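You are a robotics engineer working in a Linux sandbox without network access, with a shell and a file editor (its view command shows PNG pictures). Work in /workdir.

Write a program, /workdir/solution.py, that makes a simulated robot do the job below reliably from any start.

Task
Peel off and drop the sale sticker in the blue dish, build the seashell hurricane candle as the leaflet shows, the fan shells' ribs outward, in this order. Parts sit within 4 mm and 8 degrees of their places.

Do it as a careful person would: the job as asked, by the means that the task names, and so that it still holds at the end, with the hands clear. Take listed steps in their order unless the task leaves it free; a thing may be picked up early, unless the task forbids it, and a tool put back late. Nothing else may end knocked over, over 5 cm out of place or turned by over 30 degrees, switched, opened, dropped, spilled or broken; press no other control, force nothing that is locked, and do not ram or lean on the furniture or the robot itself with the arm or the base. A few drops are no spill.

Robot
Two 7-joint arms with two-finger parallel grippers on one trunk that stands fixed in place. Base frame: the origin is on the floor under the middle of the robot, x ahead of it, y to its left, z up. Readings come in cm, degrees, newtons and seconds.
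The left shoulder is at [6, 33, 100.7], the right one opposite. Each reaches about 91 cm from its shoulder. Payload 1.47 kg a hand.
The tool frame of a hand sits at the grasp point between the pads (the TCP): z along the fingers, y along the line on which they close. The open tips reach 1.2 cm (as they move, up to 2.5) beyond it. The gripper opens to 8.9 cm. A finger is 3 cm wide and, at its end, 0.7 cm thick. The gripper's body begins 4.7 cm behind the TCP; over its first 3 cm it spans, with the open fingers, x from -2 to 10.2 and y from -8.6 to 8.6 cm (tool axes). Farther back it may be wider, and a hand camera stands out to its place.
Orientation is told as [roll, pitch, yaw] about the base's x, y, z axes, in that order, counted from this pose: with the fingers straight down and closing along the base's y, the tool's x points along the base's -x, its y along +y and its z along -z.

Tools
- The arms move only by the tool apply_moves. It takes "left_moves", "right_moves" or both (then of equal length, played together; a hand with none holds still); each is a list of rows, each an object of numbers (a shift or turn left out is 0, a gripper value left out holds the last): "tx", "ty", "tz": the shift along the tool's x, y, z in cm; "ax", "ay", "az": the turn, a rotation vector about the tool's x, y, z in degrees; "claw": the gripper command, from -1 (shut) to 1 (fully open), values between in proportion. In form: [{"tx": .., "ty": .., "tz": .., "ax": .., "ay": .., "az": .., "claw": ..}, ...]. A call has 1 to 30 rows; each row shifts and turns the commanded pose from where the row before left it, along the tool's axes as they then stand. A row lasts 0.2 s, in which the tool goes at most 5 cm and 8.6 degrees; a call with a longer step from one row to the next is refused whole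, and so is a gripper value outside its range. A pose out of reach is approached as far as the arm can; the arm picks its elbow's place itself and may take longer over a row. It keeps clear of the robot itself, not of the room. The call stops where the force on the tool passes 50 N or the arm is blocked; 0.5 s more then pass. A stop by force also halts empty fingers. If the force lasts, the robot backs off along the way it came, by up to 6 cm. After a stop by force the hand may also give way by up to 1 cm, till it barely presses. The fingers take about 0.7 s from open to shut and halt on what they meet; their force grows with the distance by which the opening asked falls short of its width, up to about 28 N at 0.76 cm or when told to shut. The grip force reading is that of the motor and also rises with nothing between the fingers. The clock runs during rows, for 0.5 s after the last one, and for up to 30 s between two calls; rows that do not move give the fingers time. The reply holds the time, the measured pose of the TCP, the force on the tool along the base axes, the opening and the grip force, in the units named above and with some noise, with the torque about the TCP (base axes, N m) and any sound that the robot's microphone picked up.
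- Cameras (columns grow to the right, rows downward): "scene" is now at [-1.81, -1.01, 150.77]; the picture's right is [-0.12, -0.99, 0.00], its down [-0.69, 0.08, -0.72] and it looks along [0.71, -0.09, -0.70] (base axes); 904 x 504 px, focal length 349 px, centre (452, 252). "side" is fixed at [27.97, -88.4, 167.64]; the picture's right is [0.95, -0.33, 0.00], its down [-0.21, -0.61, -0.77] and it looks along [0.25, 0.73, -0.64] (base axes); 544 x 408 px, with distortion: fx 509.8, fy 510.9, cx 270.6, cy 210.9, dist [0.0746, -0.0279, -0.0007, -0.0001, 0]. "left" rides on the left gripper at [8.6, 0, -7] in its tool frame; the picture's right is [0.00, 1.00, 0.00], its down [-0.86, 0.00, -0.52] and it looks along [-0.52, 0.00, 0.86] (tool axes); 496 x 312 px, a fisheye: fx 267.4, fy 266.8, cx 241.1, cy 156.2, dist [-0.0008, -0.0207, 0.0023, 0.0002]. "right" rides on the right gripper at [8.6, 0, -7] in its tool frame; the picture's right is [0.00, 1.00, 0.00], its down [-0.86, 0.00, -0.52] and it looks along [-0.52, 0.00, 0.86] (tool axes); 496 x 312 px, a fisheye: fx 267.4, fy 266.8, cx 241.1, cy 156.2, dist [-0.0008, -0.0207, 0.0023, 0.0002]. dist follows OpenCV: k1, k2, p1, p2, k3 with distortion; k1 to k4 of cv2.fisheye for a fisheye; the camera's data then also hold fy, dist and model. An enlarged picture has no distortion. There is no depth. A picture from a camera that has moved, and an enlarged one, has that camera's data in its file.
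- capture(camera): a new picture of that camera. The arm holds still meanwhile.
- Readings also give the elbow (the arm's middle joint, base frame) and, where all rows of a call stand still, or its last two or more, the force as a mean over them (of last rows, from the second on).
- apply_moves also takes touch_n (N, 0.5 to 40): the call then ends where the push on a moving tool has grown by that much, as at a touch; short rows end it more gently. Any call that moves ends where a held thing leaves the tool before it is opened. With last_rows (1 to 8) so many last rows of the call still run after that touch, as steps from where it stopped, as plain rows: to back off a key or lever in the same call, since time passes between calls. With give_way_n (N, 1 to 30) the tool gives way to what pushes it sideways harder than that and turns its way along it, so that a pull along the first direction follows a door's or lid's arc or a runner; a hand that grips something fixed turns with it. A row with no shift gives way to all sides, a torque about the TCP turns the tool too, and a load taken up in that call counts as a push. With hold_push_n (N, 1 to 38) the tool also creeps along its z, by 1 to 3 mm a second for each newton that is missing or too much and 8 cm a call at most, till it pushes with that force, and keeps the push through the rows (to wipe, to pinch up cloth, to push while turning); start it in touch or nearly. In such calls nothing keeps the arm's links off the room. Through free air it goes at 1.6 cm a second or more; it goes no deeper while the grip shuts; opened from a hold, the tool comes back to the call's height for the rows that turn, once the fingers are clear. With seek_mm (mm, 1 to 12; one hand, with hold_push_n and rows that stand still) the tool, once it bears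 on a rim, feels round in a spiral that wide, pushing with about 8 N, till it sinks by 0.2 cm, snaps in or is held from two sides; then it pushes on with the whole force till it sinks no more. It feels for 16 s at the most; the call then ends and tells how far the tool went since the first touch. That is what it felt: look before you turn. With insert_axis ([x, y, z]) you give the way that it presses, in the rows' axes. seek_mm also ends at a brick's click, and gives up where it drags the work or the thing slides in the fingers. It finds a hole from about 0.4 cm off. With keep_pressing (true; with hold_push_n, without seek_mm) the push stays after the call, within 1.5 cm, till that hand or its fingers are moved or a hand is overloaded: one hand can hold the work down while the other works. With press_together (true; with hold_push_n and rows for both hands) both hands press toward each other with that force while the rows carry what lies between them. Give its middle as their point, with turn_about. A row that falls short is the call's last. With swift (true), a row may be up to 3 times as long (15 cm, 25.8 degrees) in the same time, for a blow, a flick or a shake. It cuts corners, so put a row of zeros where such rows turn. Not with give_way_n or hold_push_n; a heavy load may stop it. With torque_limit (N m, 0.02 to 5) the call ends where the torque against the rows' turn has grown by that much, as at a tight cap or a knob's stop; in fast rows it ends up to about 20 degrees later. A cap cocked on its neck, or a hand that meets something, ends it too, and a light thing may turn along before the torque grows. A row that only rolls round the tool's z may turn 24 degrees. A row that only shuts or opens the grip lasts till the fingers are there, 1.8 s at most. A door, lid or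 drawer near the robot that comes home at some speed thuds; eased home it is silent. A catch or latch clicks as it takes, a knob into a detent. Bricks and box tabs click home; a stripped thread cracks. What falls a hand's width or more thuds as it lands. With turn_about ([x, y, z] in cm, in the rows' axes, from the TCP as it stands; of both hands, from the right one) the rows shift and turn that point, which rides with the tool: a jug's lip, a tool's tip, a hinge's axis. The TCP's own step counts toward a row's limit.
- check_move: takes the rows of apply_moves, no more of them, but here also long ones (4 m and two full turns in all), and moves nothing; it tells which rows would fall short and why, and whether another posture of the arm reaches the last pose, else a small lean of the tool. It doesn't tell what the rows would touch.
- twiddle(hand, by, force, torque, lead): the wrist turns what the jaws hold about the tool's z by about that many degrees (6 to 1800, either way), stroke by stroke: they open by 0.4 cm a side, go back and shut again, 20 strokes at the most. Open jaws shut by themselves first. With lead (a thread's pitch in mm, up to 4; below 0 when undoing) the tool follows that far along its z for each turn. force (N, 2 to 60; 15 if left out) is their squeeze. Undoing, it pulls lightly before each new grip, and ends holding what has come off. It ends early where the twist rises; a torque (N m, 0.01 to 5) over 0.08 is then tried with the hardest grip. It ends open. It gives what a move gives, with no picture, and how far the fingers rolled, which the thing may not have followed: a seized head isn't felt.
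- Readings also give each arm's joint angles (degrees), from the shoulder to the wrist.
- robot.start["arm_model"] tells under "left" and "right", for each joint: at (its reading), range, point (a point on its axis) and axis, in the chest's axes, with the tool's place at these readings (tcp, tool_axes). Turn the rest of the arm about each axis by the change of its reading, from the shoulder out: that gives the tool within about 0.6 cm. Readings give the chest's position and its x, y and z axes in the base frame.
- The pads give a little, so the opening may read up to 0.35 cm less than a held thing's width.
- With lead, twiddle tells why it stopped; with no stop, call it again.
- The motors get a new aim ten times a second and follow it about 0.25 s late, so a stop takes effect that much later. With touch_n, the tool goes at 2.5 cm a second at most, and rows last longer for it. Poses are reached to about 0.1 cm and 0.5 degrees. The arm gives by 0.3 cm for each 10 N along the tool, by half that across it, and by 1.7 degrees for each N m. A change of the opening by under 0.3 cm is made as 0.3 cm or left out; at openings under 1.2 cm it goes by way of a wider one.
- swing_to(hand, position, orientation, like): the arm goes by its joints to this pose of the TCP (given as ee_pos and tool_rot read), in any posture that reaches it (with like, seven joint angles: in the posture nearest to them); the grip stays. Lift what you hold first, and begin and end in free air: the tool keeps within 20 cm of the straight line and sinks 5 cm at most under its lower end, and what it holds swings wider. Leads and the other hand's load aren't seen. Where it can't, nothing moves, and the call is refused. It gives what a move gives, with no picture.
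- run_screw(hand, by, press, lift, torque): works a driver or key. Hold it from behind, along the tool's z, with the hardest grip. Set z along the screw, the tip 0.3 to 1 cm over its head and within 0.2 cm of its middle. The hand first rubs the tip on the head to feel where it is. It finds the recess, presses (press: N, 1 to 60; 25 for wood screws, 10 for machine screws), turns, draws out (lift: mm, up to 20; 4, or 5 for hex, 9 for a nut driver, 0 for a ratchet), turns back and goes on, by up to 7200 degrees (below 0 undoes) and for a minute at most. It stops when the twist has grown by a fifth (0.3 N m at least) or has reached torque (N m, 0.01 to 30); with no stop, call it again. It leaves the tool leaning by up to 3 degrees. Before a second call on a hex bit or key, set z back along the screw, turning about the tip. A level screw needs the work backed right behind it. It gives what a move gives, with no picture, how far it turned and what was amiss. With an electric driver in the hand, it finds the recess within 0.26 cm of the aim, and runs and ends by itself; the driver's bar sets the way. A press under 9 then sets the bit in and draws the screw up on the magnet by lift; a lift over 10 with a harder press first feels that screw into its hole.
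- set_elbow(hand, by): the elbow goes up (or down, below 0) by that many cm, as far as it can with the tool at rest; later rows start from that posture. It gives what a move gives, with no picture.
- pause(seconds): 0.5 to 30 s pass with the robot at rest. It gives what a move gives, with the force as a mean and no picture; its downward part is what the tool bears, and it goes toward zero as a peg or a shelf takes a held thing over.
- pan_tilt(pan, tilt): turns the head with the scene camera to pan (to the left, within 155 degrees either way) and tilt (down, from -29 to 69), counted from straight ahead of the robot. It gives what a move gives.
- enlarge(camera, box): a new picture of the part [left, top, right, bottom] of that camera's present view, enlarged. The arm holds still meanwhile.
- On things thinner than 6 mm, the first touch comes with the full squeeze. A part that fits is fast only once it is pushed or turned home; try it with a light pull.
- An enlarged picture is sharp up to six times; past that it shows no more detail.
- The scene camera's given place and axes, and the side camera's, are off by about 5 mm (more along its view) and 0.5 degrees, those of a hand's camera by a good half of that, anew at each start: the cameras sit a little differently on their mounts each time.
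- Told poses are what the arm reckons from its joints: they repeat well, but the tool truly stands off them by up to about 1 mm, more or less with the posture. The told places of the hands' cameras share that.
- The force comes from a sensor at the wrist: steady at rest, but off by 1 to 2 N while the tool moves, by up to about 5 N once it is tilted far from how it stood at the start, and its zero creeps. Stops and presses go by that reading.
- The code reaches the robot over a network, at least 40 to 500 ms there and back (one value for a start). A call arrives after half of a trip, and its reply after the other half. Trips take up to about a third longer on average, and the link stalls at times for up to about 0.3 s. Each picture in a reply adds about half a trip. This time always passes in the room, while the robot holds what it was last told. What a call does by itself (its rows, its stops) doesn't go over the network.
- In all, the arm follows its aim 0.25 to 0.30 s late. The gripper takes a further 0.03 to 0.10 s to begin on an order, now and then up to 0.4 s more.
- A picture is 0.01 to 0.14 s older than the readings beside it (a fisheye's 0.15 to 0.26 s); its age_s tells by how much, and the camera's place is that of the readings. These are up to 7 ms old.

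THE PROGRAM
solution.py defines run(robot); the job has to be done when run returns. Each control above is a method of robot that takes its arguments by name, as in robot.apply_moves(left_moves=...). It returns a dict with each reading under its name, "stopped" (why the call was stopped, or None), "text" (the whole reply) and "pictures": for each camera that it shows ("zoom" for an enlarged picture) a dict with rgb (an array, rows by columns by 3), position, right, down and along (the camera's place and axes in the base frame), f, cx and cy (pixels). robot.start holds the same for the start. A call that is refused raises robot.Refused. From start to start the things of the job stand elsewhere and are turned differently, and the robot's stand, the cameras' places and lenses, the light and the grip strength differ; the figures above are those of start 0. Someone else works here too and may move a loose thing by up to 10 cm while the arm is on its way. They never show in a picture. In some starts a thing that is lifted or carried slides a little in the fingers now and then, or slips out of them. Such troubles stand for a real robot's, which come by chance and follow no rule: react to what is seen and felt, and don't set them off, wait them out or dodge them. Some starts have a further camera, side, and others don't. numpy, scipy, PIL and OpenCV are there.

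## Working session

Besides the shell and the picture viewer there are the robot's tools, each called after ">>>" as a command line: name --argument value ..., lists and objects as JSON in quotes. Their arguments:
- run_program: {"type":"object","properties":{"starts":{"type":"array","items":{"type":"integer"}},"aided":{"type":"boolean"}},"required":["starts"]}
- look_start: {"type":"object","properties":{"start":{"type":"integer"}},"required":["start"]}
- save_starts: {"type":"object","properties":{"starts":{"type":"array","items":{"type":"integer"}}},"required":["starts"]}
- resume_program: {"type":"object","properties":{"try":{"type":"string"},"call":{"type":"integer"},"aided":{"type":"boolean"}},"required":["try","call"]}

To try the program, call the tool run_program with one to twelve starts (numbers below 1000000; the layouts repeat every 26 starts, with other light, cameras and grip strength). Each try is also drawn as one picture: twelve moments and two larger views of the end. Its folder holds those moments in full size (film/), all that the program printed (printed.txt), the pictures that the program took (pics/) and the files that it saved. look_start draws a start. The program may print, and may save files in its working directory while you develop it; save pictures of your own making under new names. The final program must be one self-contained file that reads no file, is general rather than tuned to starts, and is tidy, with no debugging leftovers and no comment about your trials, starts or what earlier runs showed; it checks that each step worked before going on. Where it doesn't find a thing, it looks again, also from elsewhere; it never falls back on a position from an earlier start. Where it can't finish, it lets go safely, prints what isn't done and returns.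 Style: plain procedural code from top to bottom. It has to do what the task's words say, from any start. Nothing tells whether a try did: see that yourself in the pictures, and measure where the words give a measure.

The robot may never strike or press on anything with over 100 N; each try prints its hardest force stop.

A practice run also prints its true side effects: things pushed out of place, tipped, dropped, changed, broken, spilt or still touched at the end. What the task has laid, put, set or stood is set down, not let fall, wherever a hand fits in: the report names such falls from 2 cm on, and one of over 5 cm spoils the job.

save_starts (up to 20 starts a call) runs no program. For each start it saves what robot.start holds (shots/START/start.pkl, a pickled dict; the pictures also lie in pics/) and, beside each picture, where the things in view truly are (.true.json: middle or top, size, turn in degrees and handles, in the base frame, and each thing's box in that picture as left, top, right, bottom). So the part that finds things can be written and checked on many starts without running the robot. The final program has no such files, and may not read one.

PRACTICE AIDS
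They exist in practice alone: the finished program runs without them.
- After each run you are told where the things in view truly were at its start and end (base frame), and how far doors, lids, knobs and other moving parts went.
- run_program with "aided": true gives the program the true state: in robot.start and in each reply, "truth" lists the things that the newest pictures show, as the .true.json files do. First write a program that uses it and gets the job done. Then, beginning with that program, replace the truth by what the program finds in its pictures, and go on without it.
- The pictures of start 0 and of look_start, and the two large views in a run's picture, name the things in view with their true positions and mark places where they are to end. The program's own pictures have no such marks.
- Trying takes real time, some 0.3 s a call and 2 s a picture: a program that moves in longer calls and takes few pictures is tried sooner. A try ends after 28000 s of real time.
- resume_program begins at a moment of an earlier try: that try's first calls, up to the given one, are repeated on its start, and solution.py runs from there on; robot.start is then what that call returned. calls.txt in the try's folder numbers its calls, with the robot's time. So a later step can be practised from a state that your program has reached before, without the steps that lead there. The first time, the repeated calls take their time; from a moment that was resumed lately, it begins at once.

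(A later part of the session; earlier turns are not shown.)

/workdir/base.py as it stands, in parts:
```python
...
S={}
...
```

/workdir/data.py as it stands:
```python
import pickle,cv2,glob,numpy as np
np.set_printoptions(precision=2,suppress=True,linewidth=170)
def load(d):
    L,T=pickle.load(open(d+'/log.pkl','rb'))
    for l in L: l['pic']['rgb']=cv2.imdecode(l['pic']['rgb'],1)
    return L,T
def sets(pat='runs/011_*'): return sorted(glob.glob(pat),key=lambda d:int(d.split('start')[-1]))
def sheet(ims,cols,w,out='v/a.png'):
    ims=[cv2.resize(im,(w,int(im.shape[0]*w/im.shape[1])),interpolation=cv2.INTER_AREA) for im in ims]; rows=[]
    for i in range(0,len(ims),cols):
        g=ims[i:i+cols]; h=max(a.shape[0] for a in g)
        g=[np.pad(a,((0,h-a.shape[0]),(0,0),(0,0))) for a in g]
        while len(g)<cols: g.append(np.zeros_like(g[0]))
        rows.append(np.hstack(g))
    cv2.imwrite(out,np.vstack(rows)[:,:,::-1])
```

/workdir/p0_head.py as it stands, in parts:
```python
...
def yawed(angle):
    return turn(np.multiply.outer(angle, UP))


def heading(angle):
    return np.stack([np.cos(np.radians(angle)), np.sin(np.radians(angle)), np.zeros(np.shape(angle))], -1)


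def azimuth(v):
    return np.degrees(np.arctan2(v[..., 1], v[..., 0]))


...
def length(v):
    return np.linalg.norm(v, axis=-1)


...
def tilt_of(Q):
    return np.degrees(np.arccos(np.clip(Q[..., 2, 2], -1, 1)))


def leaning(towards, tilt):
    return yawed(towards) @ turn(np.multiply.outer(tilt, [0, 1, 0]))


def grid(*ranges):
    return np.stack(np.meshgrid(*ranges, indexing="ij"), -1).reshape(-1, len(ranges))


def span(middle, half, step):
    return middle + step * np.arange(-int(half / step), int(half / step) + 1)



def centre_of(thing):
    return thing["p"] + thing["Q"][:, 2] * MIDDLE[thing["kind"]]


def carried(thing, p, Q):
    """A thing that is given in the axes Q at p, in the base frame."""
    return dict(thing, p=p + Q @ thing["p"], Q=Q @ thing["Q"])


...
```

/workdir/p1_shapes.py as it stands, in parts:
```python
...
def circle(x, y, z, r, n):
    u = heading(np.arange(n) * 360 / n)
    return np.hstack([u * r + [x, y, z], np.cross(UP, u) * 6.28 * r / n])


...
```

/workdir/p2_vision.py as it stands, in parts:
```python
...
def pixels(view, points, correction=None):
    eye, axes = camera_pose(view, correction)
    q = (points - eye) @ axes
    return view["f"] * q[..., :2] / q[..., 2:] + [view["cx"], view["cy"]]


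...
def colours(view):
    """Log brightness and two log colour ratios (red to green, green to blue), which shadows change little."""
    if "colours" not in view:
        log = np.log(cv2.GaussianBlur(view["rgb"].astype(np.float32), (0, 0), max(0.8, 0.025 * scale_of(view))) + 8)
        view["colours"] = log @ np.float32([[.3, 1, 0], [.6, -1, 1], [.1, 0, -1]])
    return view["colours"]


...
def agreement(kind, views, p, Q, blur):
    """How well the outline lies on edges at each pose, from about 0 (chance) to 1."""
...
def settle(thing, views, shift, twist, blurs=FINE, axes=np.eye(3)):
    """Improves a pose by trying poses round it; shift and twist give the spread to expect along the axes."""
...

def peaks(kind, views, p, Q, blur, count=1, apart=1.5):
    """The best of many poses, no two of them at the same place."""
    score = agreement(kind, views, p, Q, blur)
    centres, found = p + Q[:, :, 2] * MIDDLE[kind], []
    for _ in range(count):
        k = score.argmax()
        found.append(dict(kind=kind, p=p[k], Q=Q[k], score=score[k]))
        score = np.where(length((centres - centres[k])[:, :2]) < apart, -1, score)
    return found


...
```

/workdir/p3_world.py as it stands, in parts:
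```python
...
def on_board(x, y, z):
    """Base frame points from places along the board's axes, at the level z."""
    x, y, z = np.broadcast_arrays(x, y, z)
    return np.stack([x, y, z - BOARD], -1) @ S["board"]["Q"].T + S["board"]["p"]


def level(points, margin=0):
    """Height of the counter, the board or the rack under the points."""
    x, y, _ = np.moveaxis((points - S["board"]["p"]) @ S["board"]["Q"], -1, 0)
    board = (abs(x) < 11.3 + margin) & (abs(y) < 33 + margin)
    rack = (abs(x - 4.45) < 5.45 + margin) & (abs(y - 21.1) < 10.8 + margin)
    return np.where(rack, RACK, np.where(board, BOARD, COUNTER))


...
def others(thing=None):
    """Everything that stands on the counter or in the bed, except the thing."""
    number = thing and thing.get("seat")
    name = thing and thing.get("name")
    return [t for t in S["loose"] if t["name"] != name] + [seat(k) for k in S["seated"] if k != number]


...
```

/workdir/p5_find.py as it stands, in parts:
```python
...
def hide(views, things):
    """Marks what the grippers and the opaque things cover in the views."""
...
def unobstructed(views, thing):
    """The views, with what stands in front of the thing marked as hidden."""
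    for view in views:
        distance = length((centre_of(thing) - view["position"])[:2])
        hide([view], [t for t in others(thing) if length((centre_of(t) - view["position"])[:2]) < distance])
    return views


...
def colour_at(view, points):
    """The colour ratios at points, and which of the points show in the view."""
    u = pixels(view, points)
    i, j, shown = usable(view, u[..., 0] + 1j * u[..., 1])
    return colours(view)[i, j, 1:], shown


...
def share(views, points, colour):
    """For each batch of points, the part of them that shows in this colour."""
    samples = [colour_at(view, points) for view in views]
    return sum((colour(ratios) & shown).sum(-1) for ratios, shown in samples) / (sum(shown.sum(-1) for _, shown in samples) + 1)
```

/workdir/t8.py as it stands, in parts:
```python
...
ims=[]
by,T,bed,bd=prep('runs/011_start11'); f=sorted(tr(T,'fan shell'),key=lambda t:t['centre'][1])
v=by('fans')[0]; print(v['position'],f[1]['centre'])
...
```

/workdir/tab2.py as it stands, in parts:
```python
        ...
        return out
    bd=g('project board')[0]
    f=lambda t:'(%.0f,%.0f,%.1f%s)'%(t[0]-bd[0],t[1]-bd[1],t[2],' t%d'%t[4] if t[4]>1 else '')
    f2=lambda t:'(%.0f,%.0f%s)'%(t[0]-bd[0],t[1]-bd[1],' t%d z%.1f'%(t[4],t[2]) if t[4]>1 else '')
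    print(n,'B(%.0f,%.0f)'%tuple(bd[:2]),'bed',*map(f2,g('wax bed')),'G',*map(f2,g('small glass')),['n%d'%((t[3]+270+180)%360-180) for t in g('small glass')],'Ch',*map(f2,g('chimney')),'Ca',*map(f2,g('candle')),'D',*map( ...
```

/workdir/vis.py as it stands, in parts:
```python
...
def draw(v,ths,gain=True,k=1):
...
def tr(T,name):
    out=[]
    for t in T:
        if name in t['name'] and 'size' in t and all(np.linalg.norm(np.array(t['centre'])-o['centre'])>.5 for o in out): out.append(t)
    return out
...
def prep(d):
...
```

View /workdir/v/a.png

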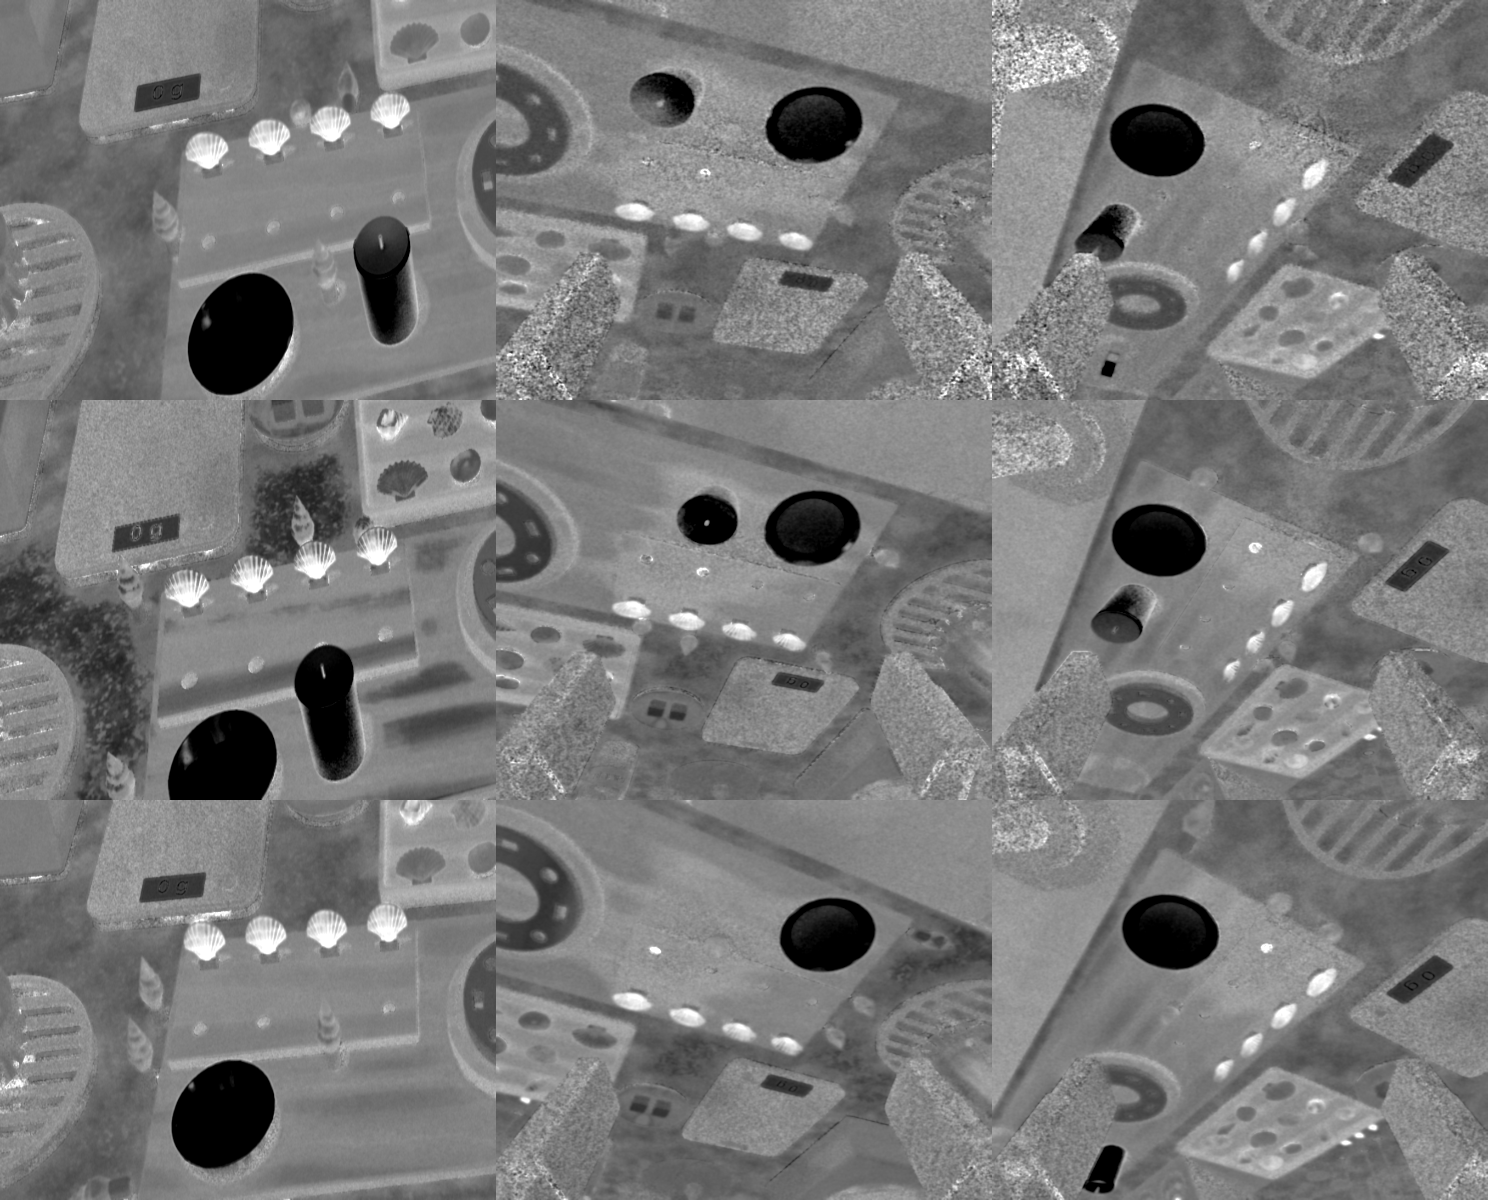

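```bash
cd /workdir && cat >> p5_find.py <<'EOF'


def orange(ratios):
    return (ratios[..., 1] > 0.8) & (ratios[..., 0] > 0.2)


def pink(ratios):
    return ratios[..., 0] - 0.45 * ratios[..., 1] > 0.09


def pale(ratios):
    return (abs(ratios[..., 0] - 0.16) < 0.13) & (abs(ratios[..., 1] - 0.31) < 0.13)


# ---------------------------------------------------------------- finding the things

TINT = {"fan": pink, "spiral": pale, "candle": orange, "dish": blue}
STEP = {"fan": 0.25, "spiral": 0.2, "glass": 0.25, "candle": 0.4, "chimney": 0.5}


def tinted(thing, views):
    """Whether the thing's middle has the colour of its kind."""
    core = centre_of(thing) + grid(span(0, 0.3, 0.15), span(0, 0.3, 0.15), span(0.3, 0.6, 0.15)) @ thing["Q"].T
    return thing["kind"] not in TINT or share(views, core, TINT[thing["kind"]]) > 0.5


def places(middle, half, step):
    """Points round middle that lie within the working area, at the level of what is under them."""
    points = grid(span(middle[0], half, step), span(middle[1], half, step), [COUNTER])
    x, y, _ = ((points - S["board"]["p"]) @ S["board"]["Q"]).T
    points = points[(x > -14) & (x < np.where(y > 10, 22, 13)) & (abs(y) < 44) & (length((points - S["bed"]["p"])[:, :2]) > 7.5)]
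    return np.c_[points[:, :2], level(points)]


def resting(kind, points, fallen):
    """The poses in which a thing may stand, or else lie or lean, with its middle over the points."""
    if fallen:
        towards, tilt = grid(np.arange(0, 360, 15), [55, 90] if kind == "spiral" else [90]).T
        Q, lift = leaning(towards, tilt), np.where(tilt < 90, 2, BODY[kind][:, 3].max())
    elif kind == "chimney":
        Q, lift = leaning(np.arange(0, 361, 45), np.r_[0, [9] * 8]), MIDDLE[kind] + np.r_[0, [0.8] * 8]
    else:
        Q = yawed(np.arange(0, 360, 15) if kind == "fan" else [0])
        lift = np.full(len(Q), MIDDLE[kind])
    p = points[:, None] + np.outer(lift, UP) - Q[:, :, 2] * MIDDLE[kind]
    return p.reshape(-1, 3), np.tile(Q, (len(points), 1, 1))


def refit(thing, views):
    """Fits a thing anew near its pose, keeping an upright one upright on its level."""
    views = unobstructed(views, thing)
    if thing["kind"] == "chimney":
        return settle(thing, views, [0.4, 0.4, 0.3], [3, 3, 0], BROAD)
    if tilt_of(thing["Q"]) > 12:
        return settle(thing, views, [0.25] * 3, [7] * 3)
    return settle(thing, views, [0.25, 0.25, 0], [0, 0, 5 * (thing["kind"] == "fan")])


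def standing_ones(kind, views, middle, half, count):
    p, Q = resting(kind, places(middle, half, STEP[kind]), False)
    if kind in ("fan", "spiral"):
        racked = [carried(t, S["board"]["p"], S["board"]["Q"]) for t in RACK_SEATS if t["kind"] == kind]
        p, Q = np.vstack([p, [t["p"] for t in racked]]), np.vstack([Q, [t["Q"] for t in racked]])
    found = [refit(t, views) for t in peaks(kind, hide(views, others()), p, Q, 0.4 * STEP[kind], count)]
    return [t for t in found if tinted(t, views)]


def fallen_ones(kind, views, middle, half, count):
    """Scans each view alone, as the height of a fallen thing is open, and then asks all views along that line of sight."""
    points, found = places(middle, half, 1.5 * STEP[kind]), []
    for view in hide(views, others()):
        core = points[:, None] + grid(span(0, 0.4, 0.4), span(0, 0.4, 0.4), [1, 2])
        likely = points[share([view], core, TINT[kind]) > 0.3]
        for t in peaks(kind, [view], *resting(kind, likely, True), 0.5 * STEP[kind], count) if len(likely) else []:
            ray = centre_of(t) - view["position"]
            height, swing, tilt = grid(span(0, 1.4, 0.2), [-10, 0, 10, 170, 180, 190], np.arange(40, 111, 10)).T
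            Q = leaning(azimuth(t["Q"][:, 2]) + swing, tilt)
            found += peaks(kind, views, centre_of(t) + np.outer(height / ray[2], ray) - Q[:, :, 2] * MIDDLE[kind], Q, 0.1)
    found = [refit(t, views) for t in sorted(found, key=lambda t: -t["score"])[:2 * count]]
    return [t for t in found if tinted(t, views) and centre_of(t)[2] > level(centre_of(t), -1) + 0.5]


def blobs(kind, views, middle, half, count):
    """The places that show in the kind's colour from all sides."""
    points, found = places(middle, half, 0.4), []
    radius, height = {"fan": (0.5, 1.8), "candle": (1.6, 2.3), "dish": (3.6, 1.3)}[kind]
    disc = np.vstack([heading(np.arange(0, 360, 30)) * radius * k for k in (0.3, 0.7, 1)]) + height * UP
    score = share(views, points[:, None] + disc, TINT[kind])
    while len(found) < count and score.max() > 0.35:
        near = length((points - points[score.argmax()])[:, :2]) < radius + 2
        found.append(dict(kind=kind, p=points[near & (score > 0.9 * score.max())].mean(0), Q=np.eye(3), score=score.max()))
        score = np.where(near, 0, score)
    return found
EOF
cat > t9.py <<'EOF'
from vis import *
import sys
NAME={'fan':'fan shell','spiral':'spiral','glass':'small glass','candle':'candle','chimney':'chimney','dish':'blue dish'}
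HC={'fan':2.2,'spiral':2.8,'glass':3.1,'candle':3.75,'chimney':6,'dish':.95}
def lab(t):
    c=t['p']+t['Q'][:,2]*HC[t['kind']]; b=min(tr(T,NAME[t['kind']]),key=lambda x:length(c-x['centre'])); e=length(c-b['centre'])
    return '%.2f'%t['score']+('*(%.1f t%d/%d)'%(e,tilt_of(t['Q']),b['tilt']) if e<2 else '')
def addl(ts):
    for t in ts: S['loose'].append(dict(t,name=len(S['loose'])))
for d in sets():
    by,T,bed,bd=prep(d); S.update(board=bd,bed=bed,loose=[],seated=[])
    Lv=by('sleft','region'); Rv=by('sright','chimney'); ml=on_board(3,23,94); mr=on_board(0,-23,94)
    bd=settle(bd,by('region'),[.2,.2,0],[0,0,.4]); S['board']=bd; print(d[-2:],'board',bd['p']-tr(T,'project board')[0]['centre'],'%.2f'%bd['score'])
    t0=time.time()
    def rep(n,ts): 
        global t0
        ts=sorted(ts,key=lambda t:-t['score']); print('   ',n,' '.join(map(lab,ts)),'%.1fs'%(time.time()-t0)); t0=time.time(); return ts
    addl(rep('dish',blobs('dish',Lv,ml,20,2))[:1])
    b=blobs('candle',Lv,ml,20,1)+blobs('candle',Rv,mr,20,1); rep('cblob',b)
    addl(rep('candle',sum([standing_ones('candle',Lv if x['p'][1]>bd['p'][1] else Rv,x['p'],3,1) for x in b],[]))[:1])
    addl(rep('chim',standing_ones('chimney',Rv,mr,20,3))[:1])
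    addl(rep('glass',standing_ones('glass',Rv,mr,20,3))[:1])
    b=rep('fblob',blobs('fan',Lv,ml,20,6))
    addl(rep('fans',standing_ones('fan',Lv,ml,0,5))[:4])
    ts=rep('spir %d'%sum(t['tilt']<5 for t in tr(T,'spiral')),standing_ones('spiral',Lv,ml,20,8)); addl([t for t in ts if '*' in lab(t) and 't0/0' in lab(t)])
    rep('lying',fallen_ones('spiral',Lv,ml,20,4))
EOF
python t9.py
```

```text
t8 board [-0.18 -0.    0.1 ] 0.49
    dish 0.98*(0.1 t0/0) 0.1s
    cblob 0.99*(0.2 t0/0) 0.1s
    candle 0.61*(0.1 t0/0) 0.1s
    chim 0.77*(0.5 t8/8) 0.50*(1.6 t7/8) 0.47*(0.9 t4/8) 1.3s
    glass 0.54*(0.2 t0/0) 0.23 0.21 0.4s
    fblob 0.99*(1.0 t0/0) 0.99*(1.0 t0/0) 0.99*(1.0 t0/0) 0.99*(1.0 t0/0) 0.59 0.49 0.1s
    fans 0.51*(0.1 t0/0) 0.49*(0.1 t0/0) 0.45*(0.1 t0/0) 0.41*(0.1 t0/0) 0.2s
    spir 2 0.47*(0.0 t0/0) 0.40*(0.1 t0/0) 0.26*(2.0 t0/0) 0.24 0.19 1.3s
    lying 0.50*(0.1 t93/89) 0.42 0.41 0.41 0.40 8.5s
t9 board [ 0.12 -0.07  0.1 ] 0.59
    dish 0.99*(0.1 t0/0) 0.1s
    cblob 0.99*(0.5 t0/0) 0.1s
    candle 0.58*(0.2 t0/0) 0.1s
    chim 0.74*(0.1 t0/0) 0.64*(0.6 t0/0) 0.57*(0.7 t2/0) 1.4s
    glass 0.60*(0.2 t0/0) 0.20 0.18 0.5s
    fblob 0.99*(1.0 t0/0) 0.99*(1.0 t0/0) 0.99*(1.0 t0/0) 0.99*(1.0 t0/0) 0.43 0.1s
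    fans 0.55*(0.2 t0/0) 0.55*(0.2 t0/0) 0.54*(0.2 t0/0) 0.50*(0.2 t0/0) 0.2s
    spir 3 0.51*(0.1 t0/0) 0.50*(0.2 t0/0) 0.49*(0.1 t0/0) 0.32*(2.0 t0/0) 0.22 1.5s
    lying 0.53*(0.2 t48/47) 0.49 0.47 0.46 0.45 0.43 0.42 0.36 7.4s
11 board [-0.11  0.16  0.1 ] 0.60
    dish 0.99*(0.3 t0/0) 0.1s
    cblob 0.99*(0.5 t0/0) 0.1s
    candle 0.53*(0.4 t0/0) 0.1s
    chim 0.71*(0.0 t0/0) 0.70*(0.0 t0/0) 0.58*(0.8 t1/0) 1.2s
    glass 0.48*(0.1 t0/0) 0.21 0.21 0.4s
    fblob 0.99*(1.0 t0/0) 0.99*(1.0 t0/0) 0.99*(1.0 t0/0) 0.99*(1.0 t0/0) 0.47 0.36 0.0s
    fans 0.57*(0.1 t0/0) 0.56*(0.0 t0/0) 0.56*(0.1 t0/0) 0.55*(0.1 t0/0) 0.2s
    spir 3 0.62*(0.0 t0/0) 0.53*(0.1 t0/0) 0.48*(0.0 t0/0) 0.21 0.21 1.4s
    lying 0.53 0.52 0.49 0.48 0.46 0.46 0.45 9.7sTraceback (most recent call last):
  File "/workdir/t9.py", line 13, in <module>
    bd=settle(bd,by('region'),[.2,.2,0],[0,0,.4]); S['board']=bd; print(d[-2:],'board',bd['p']-tr(T,'project board')[0]['centre'],'%.2f'%bd['score'])
                                                                                               ~~~~~~~~~~~~~~~~~~~~~^^^
IndexError: list index out of range
```

```bash
cd /workdir && cat > t10.py <<'EOF'
from vis import *
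ims=[]
for d in sets()[1:4]:
    by,T,bed,bd=prep(d)
    print([(t['centre'],t['tilt']) for t in tr(T,'spiral') if t['tilt']>5],bd['p'])
    v=by('region')[1]; c=colours(v); x=cv2.GaussianBlur(c[...,2]-.5*c[...,1],(0,0),1.5); x=x-np.median(x)
    im=draw(v,[])
    for t in tr(T,'spiral'): cv2.circle(im,tuple(pixels(v,np.array(t['centre'])).astype(int)),32,(0,255,0))
    ims+=[im,np.dstack([(128-x*700).clip(0,255)]*3).astype('uint8')]
sheet(ims[::2]+ims[1::2],3,496)
EOF
python t10.py
```

```text
[([65.2, 2.9, 93.3], 47)] [ 53.9  -11.13  92.2 ]
[([48.8, 30.3, 92.0], 98)] [58.74 -5.96 92.2 ]
[([72.9, 8.7, 92.0], 94)] [ 58.76 -16.01  92.2 ]
```

View /workdir/v/a.png

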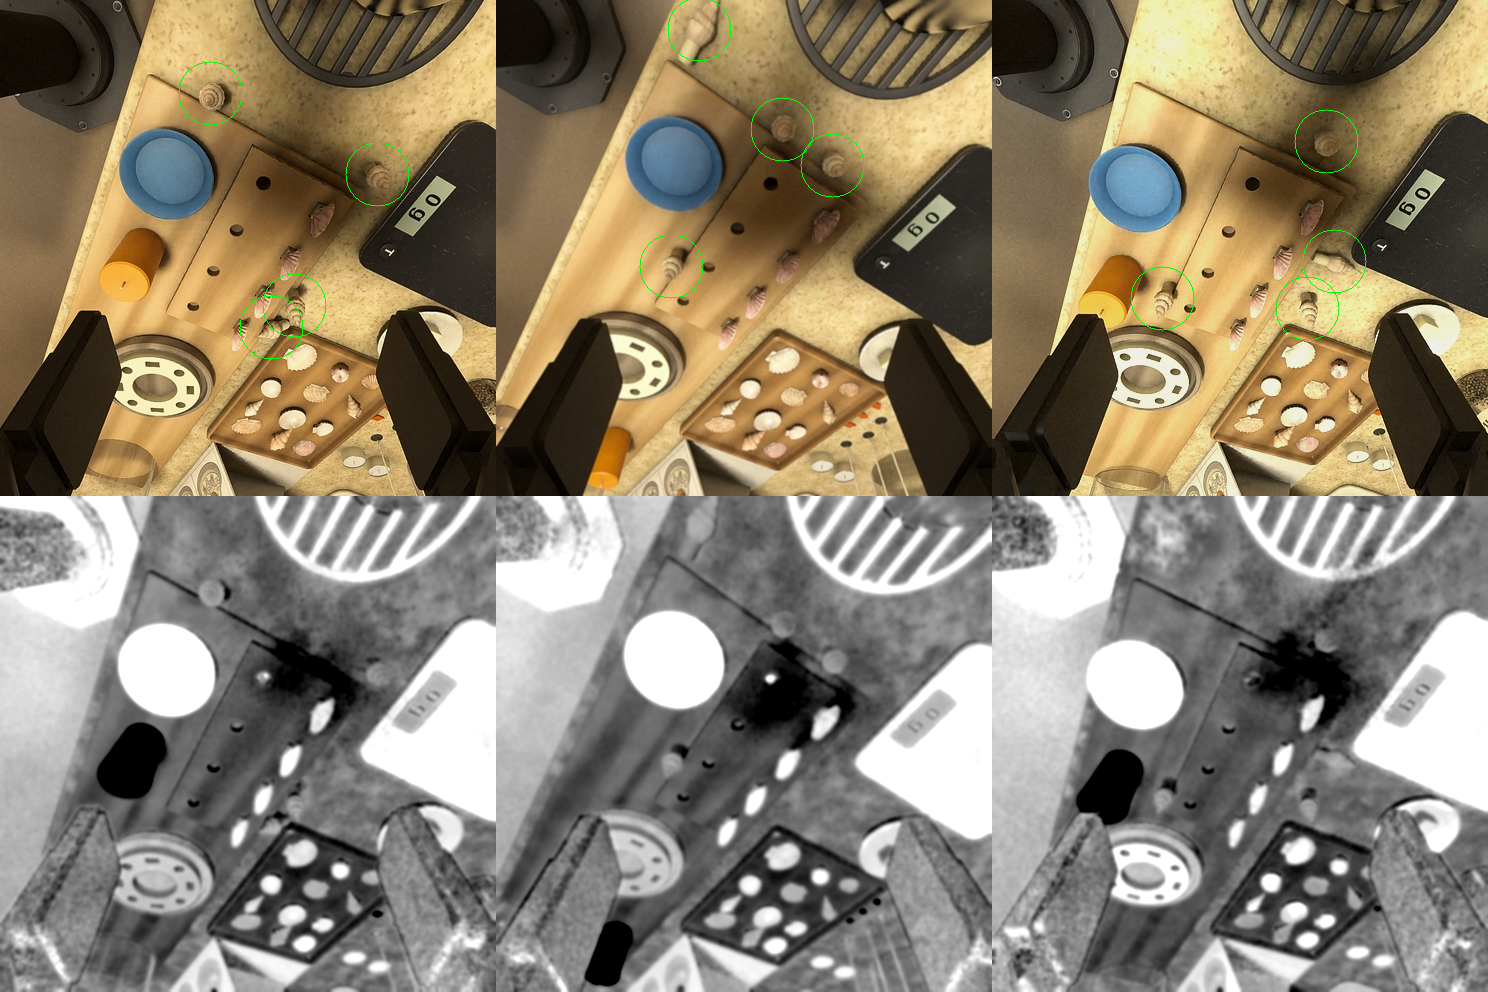

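```bash
cd /workdir && python - <<'EOF'
s=open('p5_find.py').read()
a=s.index('def fallen_ones'); b=s.index('def blobs')
s=s[:a]+'''def paleness(views, centres):
    """How much whiter the views are at the centres than round them, as a spiral shell is."""
    ring = np.vstack([heading(np.arange(0, 360, 45)) * 0.45, heading(np.arange(0, 360, 30)) * 2.2])
    total, count = 0, 0.2
    for view in views:
        ratios, shown = colour_at(view, centres[:, None] + ring)
        warm = np.where(shown, ratios @ [-0.5, 1], 0.3)
        seen = shown[:, :8].mean(1) > 0.6
        contrast = np.clip(np.percentile(warm[:, 8:], 65, axis=1) - warm[:, :8].mean(1), -0.08, 0.08)
        total, count = total + seen * np.where(warm[:, :8].mean(1) > 0.1, contrast, -0.08), count + seen
    return total / count


def distinctness(kind, views, p, Q, blur):
    """Agreement that a long straight edge can't give: it has to fall off along the thing's axis."""
    along = [agreement(kind, views, p + shift * Q[:, :, 2], Q, blur) for shift in (0, -3, 3)]
    colour = 2 * paleness(views, p + Q[:, :, 2] * MIDDLE[kind]) if kind == "spiral" else 0
    return along[0] - 0.7 * np.clip(np.maximum(along[1], along[2]), 0, None) + colour


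def fallen_ones(kind, views, middle, half, count):
    """Scans each view alone, as the height of a fallen thing is open, and then asks all views along that line of sight."""
    points, found = places(middle, half, 1.25 * STEP[kind]), []
    for view in hide(views, others()):
        likely = points[np.maximum(*[paleness([view], points + z * UP) for z in (1, 2)]) > 0.025] if kind == "spiral" else points
        for t in peaks(kind, [view], *resting(kind, likely, True), 0.4 * STEP[kind], count, distinctness) if len(likely) else []:
            ray = centre_of(t) - view["position"]
            height, swing, tilt = grid(span(0, 1.4, 0.2), [-10, 0, 10, 170, 180, 190], np.arange(40, 111, 10)).T
            Q = leaning(azimuth(t["Q"][:, 2]) + swing, tilt)
            found += peaks(kind, views, centre_of(t) + np.outer(height / ray[2], ray) - Q[:, :, 2] * MIDDLE[kind], Q, 0.1, 1, distinctness)
    found = [refit(t, views) for t in sorted(found, key=lambda t: -t["score"])[:2 * count]]
    return [dict(t, score=distinctness(kind, views, t["p"][None], t["Q"][None], 0.04)[0]) for t in found]


'''+s[b:]
s=s.replace('''def pale(ratios):
    return (abs(ratios[..., 0] - 0.16) < 0.13) & (abs(ratios[..., 1] - 0.31) < 0.13)


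''','').replace('"spiral": pale, ','')
s=s.replace('''    return thing["kind"] not in TINT or share(views, core, TINT[thing["kind"]]) > 0.5''','''    if thing["kind"] == "spiral":
        return paleness(views, centre_of(thing)[None])[0] > 0
    return thing["kind"] not in TINT or share(views, core, TINT[thing["kind"]]) > 0.5''')
open('p5_find.py','w').write(s)
s=open('p2_vision.py').read()
s=s.replace('def peaks(kind, views, p, Q, blur, count=1, apart=1.5):','def peaks(kind, views, p, Q, blur, count=1, measure=agreement):').replace('''    score = agreement(kind, views, p, Q, blur)
    centres''','''    score = measure(kind, views, p, Q, blur)
    centres''').replace('< apart','< 1.5')
open('p2_vision.py','w').write(s)
s=open('t9.py').read()
s=s.replace("; print(d[-2:],'board',bd['p']-tr(T,'project board')[0]['centre'],'%.2f'%bd['score'])","; print(d[-2:])").replace("global t0\n","global t0\n        if n[:4] not in('spir','lyin'): t0=time.time(); return sorted(ts,key=lambda t:-t['score'])\n").replace("return '%.2f'%t['score']+","return '%.2f'%t['score']+'/%.0f'%(100*paleness(Lv,centre_of(t)[None])[0])+")
open('t9.py','w').write(s)
EOF
python t9.py
```

```text
t8
    spir 2 0.47/8*(0.0 t0/0) 0.40/8*(0.1 t0/0) 0.26/2*(2.0 t0/0) 0.24/5 0.19/3 1.4s
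    lying 0.60/8*(0.1 t93/89) 0.60/8*(0.1 t93/89) 0.52/8 0.45/8 0.44/4 0.44/8 0.40/5 0.36/4 24.2s
t9
    spir 3 0.51/6*(0.1 t0/0) 0.50/6*(0.2 t0/0) 0.49/7*(0.1 t0/0) 0.32/6*(2.0 t0/0) 0.22/1 0.21/7 1.3s
    lying 0.52/7*(0.1 t48/47) 0.52/6 0.49/7*(0.3 t38/47) 0.47/5 0.47/8 0.47/8 0.43/8 0.43/4 21.2s
11
    spir 3 0.62/8*(0.0 t0/0) 0.53/7*(0.1 t0/0) 0.48/6*(0.0 t0/0) 0.22/2 0.21/2 0.21/4 1.4s
    lying 0.59/7*(0.1 t101/98) 0.51/8 0.51/6 0.50/8 0.45/3 0.44/6 0.39/2 0.38/0 25.8s
12
    spir 3 0.59/7*(0.0 t0/0) 0.55/7*(0.1 t0/0) 0.46/8*(0.1 t0/0) 0.27/6*(1.8 t0/94) 0.25/6 1.5s
    lying 0.46/3 0.44/7*(0.5 t85/94) 0.43/2 0.42/2 0.39/6*(0.4 t85/94) 0.36/1 0.36/7 0.26/-2 26.7s
13
    spir 3 0.52/7*(0.1 t0/0) 0.52/7*(0.1 t0/0) 0.49/7*(0.1 t0/0) 0.26/6 0.24/3*(0.2 t0/65) 0.23/7 1.5s
    lying 0.64/3*(0.2 t70/65) 0.54/8 0.53/8 0.50/8 0.47/5 0.47/8 0.45/2 0.26/-1 23.9s
16
    spir 3 0.49/8*(0.1 t0/0) 0.49/6*(0.1 t0/0) 0.49/7*(0.1 t0/0) 0.23/4 0.22/6 1.3s
    lying 0.74/4*(0.2 t62/63) 0.73/4*(0.2 t61/63) 0.56/8 0.54/8 0.54/8 0.47/8 0.45/7 0.43/1 24.5s
```

```bash
cd /workdir && python - <<'EOF'
s=open('p5_find.py').read()
a=s.index('    along = [agreement'); b=s.index('def fallen_ones')
s=s[:a]+'''    score = agreement(kind, views, p, Q, blur)
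    best, result = np.argsort(-score)[:4000], score - 1
    p, Q = p[best], Q[best]
    shifted = np.maximum(*[agreement(kind, views, p + shift * Q[:, :, 2], Q, blur) for shift in (-3, 3)])
    colour = 2 * paleness(views, p + Q[:, :, 2] * MIDDLE[kind]) if kind == "spiral" else 0
    result[best] = score[best] - 0.7 * np.clip(shifted, 0, None) + colour
    return result


'''+s[b:]
s=s.replace('''    points = points[(x > -14) & (x < np.where(y > 10, 22, 13)) & (abs(y) < 44) & (length((points - S["bed"]["p"])[:, :2]) > 7.5)]
''','''    free = (length((points - S["bed"]["p"])[:, :2]) > 7.5) & (np.hypot(x - PITCHER[2, 0], y - PITCHER[2, 1]) > PITCHER[2, 3])
    points = points[free & (x > -13) & (x < np.where(y > 10, 22, 13)) & (abs(y) < 44)]
''')
open('p5_find.py','w').write(s)
s=open('t9.py').read()
s=s.replace("if e<2 else '')","if e<2 else '@%.0f,%.0f,%.0f'%tuple(c-bd['p']))").replace("not in('spir','lyin')","not in('lyin',)")
open('t9.py','w').write(s)
EOF
python t9.py
```

```text
t8
    lying 0.60/8*(0.1 t93/89) 0.60/8*(0.1 t93/89) 0.52/8@18,11,-1 0.46/8@17,10,0 0.45/8@17,10,1 0.44/8@18,11,-0 0.37/7@14,33,1 0.21/-2@16,27,0 7.1s
t9
    lying 0.52/7*(0.1 t48/47) 0.51/8@17,10,1 0.49/7*(0.3 t38/47) 0.48/8@17,10,0 0.47/8@17,11,1 0.43/7@15,33,-0 0.41/7@15,35,-0 0.39/8@15,35,-0 6.6s
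11
    lying 0.59/7*(0.1 t101/98) 0.58/7*(0.1 t99/98) 0.54/8@17,10,0 0.53/8@18,11,-1 0.51/8@18,11,-0 0.50/8@18,11,-0 0.44/6@-6,4,2 0.41/4@-2,24,-0 7.1s
12
    lying 0.45/8@15,36,-0 0.45/7*(0.4 t84/94) 0.44/7*(0.5 t85/94) 0.39/6*(0.4 t85/94) 0.38/4@0,26,1 0.37/8@15,33,0 0.29/2@18,11,-1 0.26/-2@18,11,-0 6.8s
13
    lying 0.64/2*(0.2 t69/65) 0.64/3*(0.2 t70/65) 0.54/8@18,11,-0 0.54/8@18,11,-1 0.50/8@17,11,1 0.45/2@14,36,1 0.38/2@14,36,0 0.37/2@14,37,1 6.2s
16
    lying 0.74/4*(0.2 t62/63) 0.73/4*(0.2 t61/63) 0.56/8@18,11,-0 0.54/8@18,11,-1 0.47/8@18,11,-0 0.47/8@14,35,1 0.43/7@15,36,0 0.42/8@14,32,1 6.6s
```

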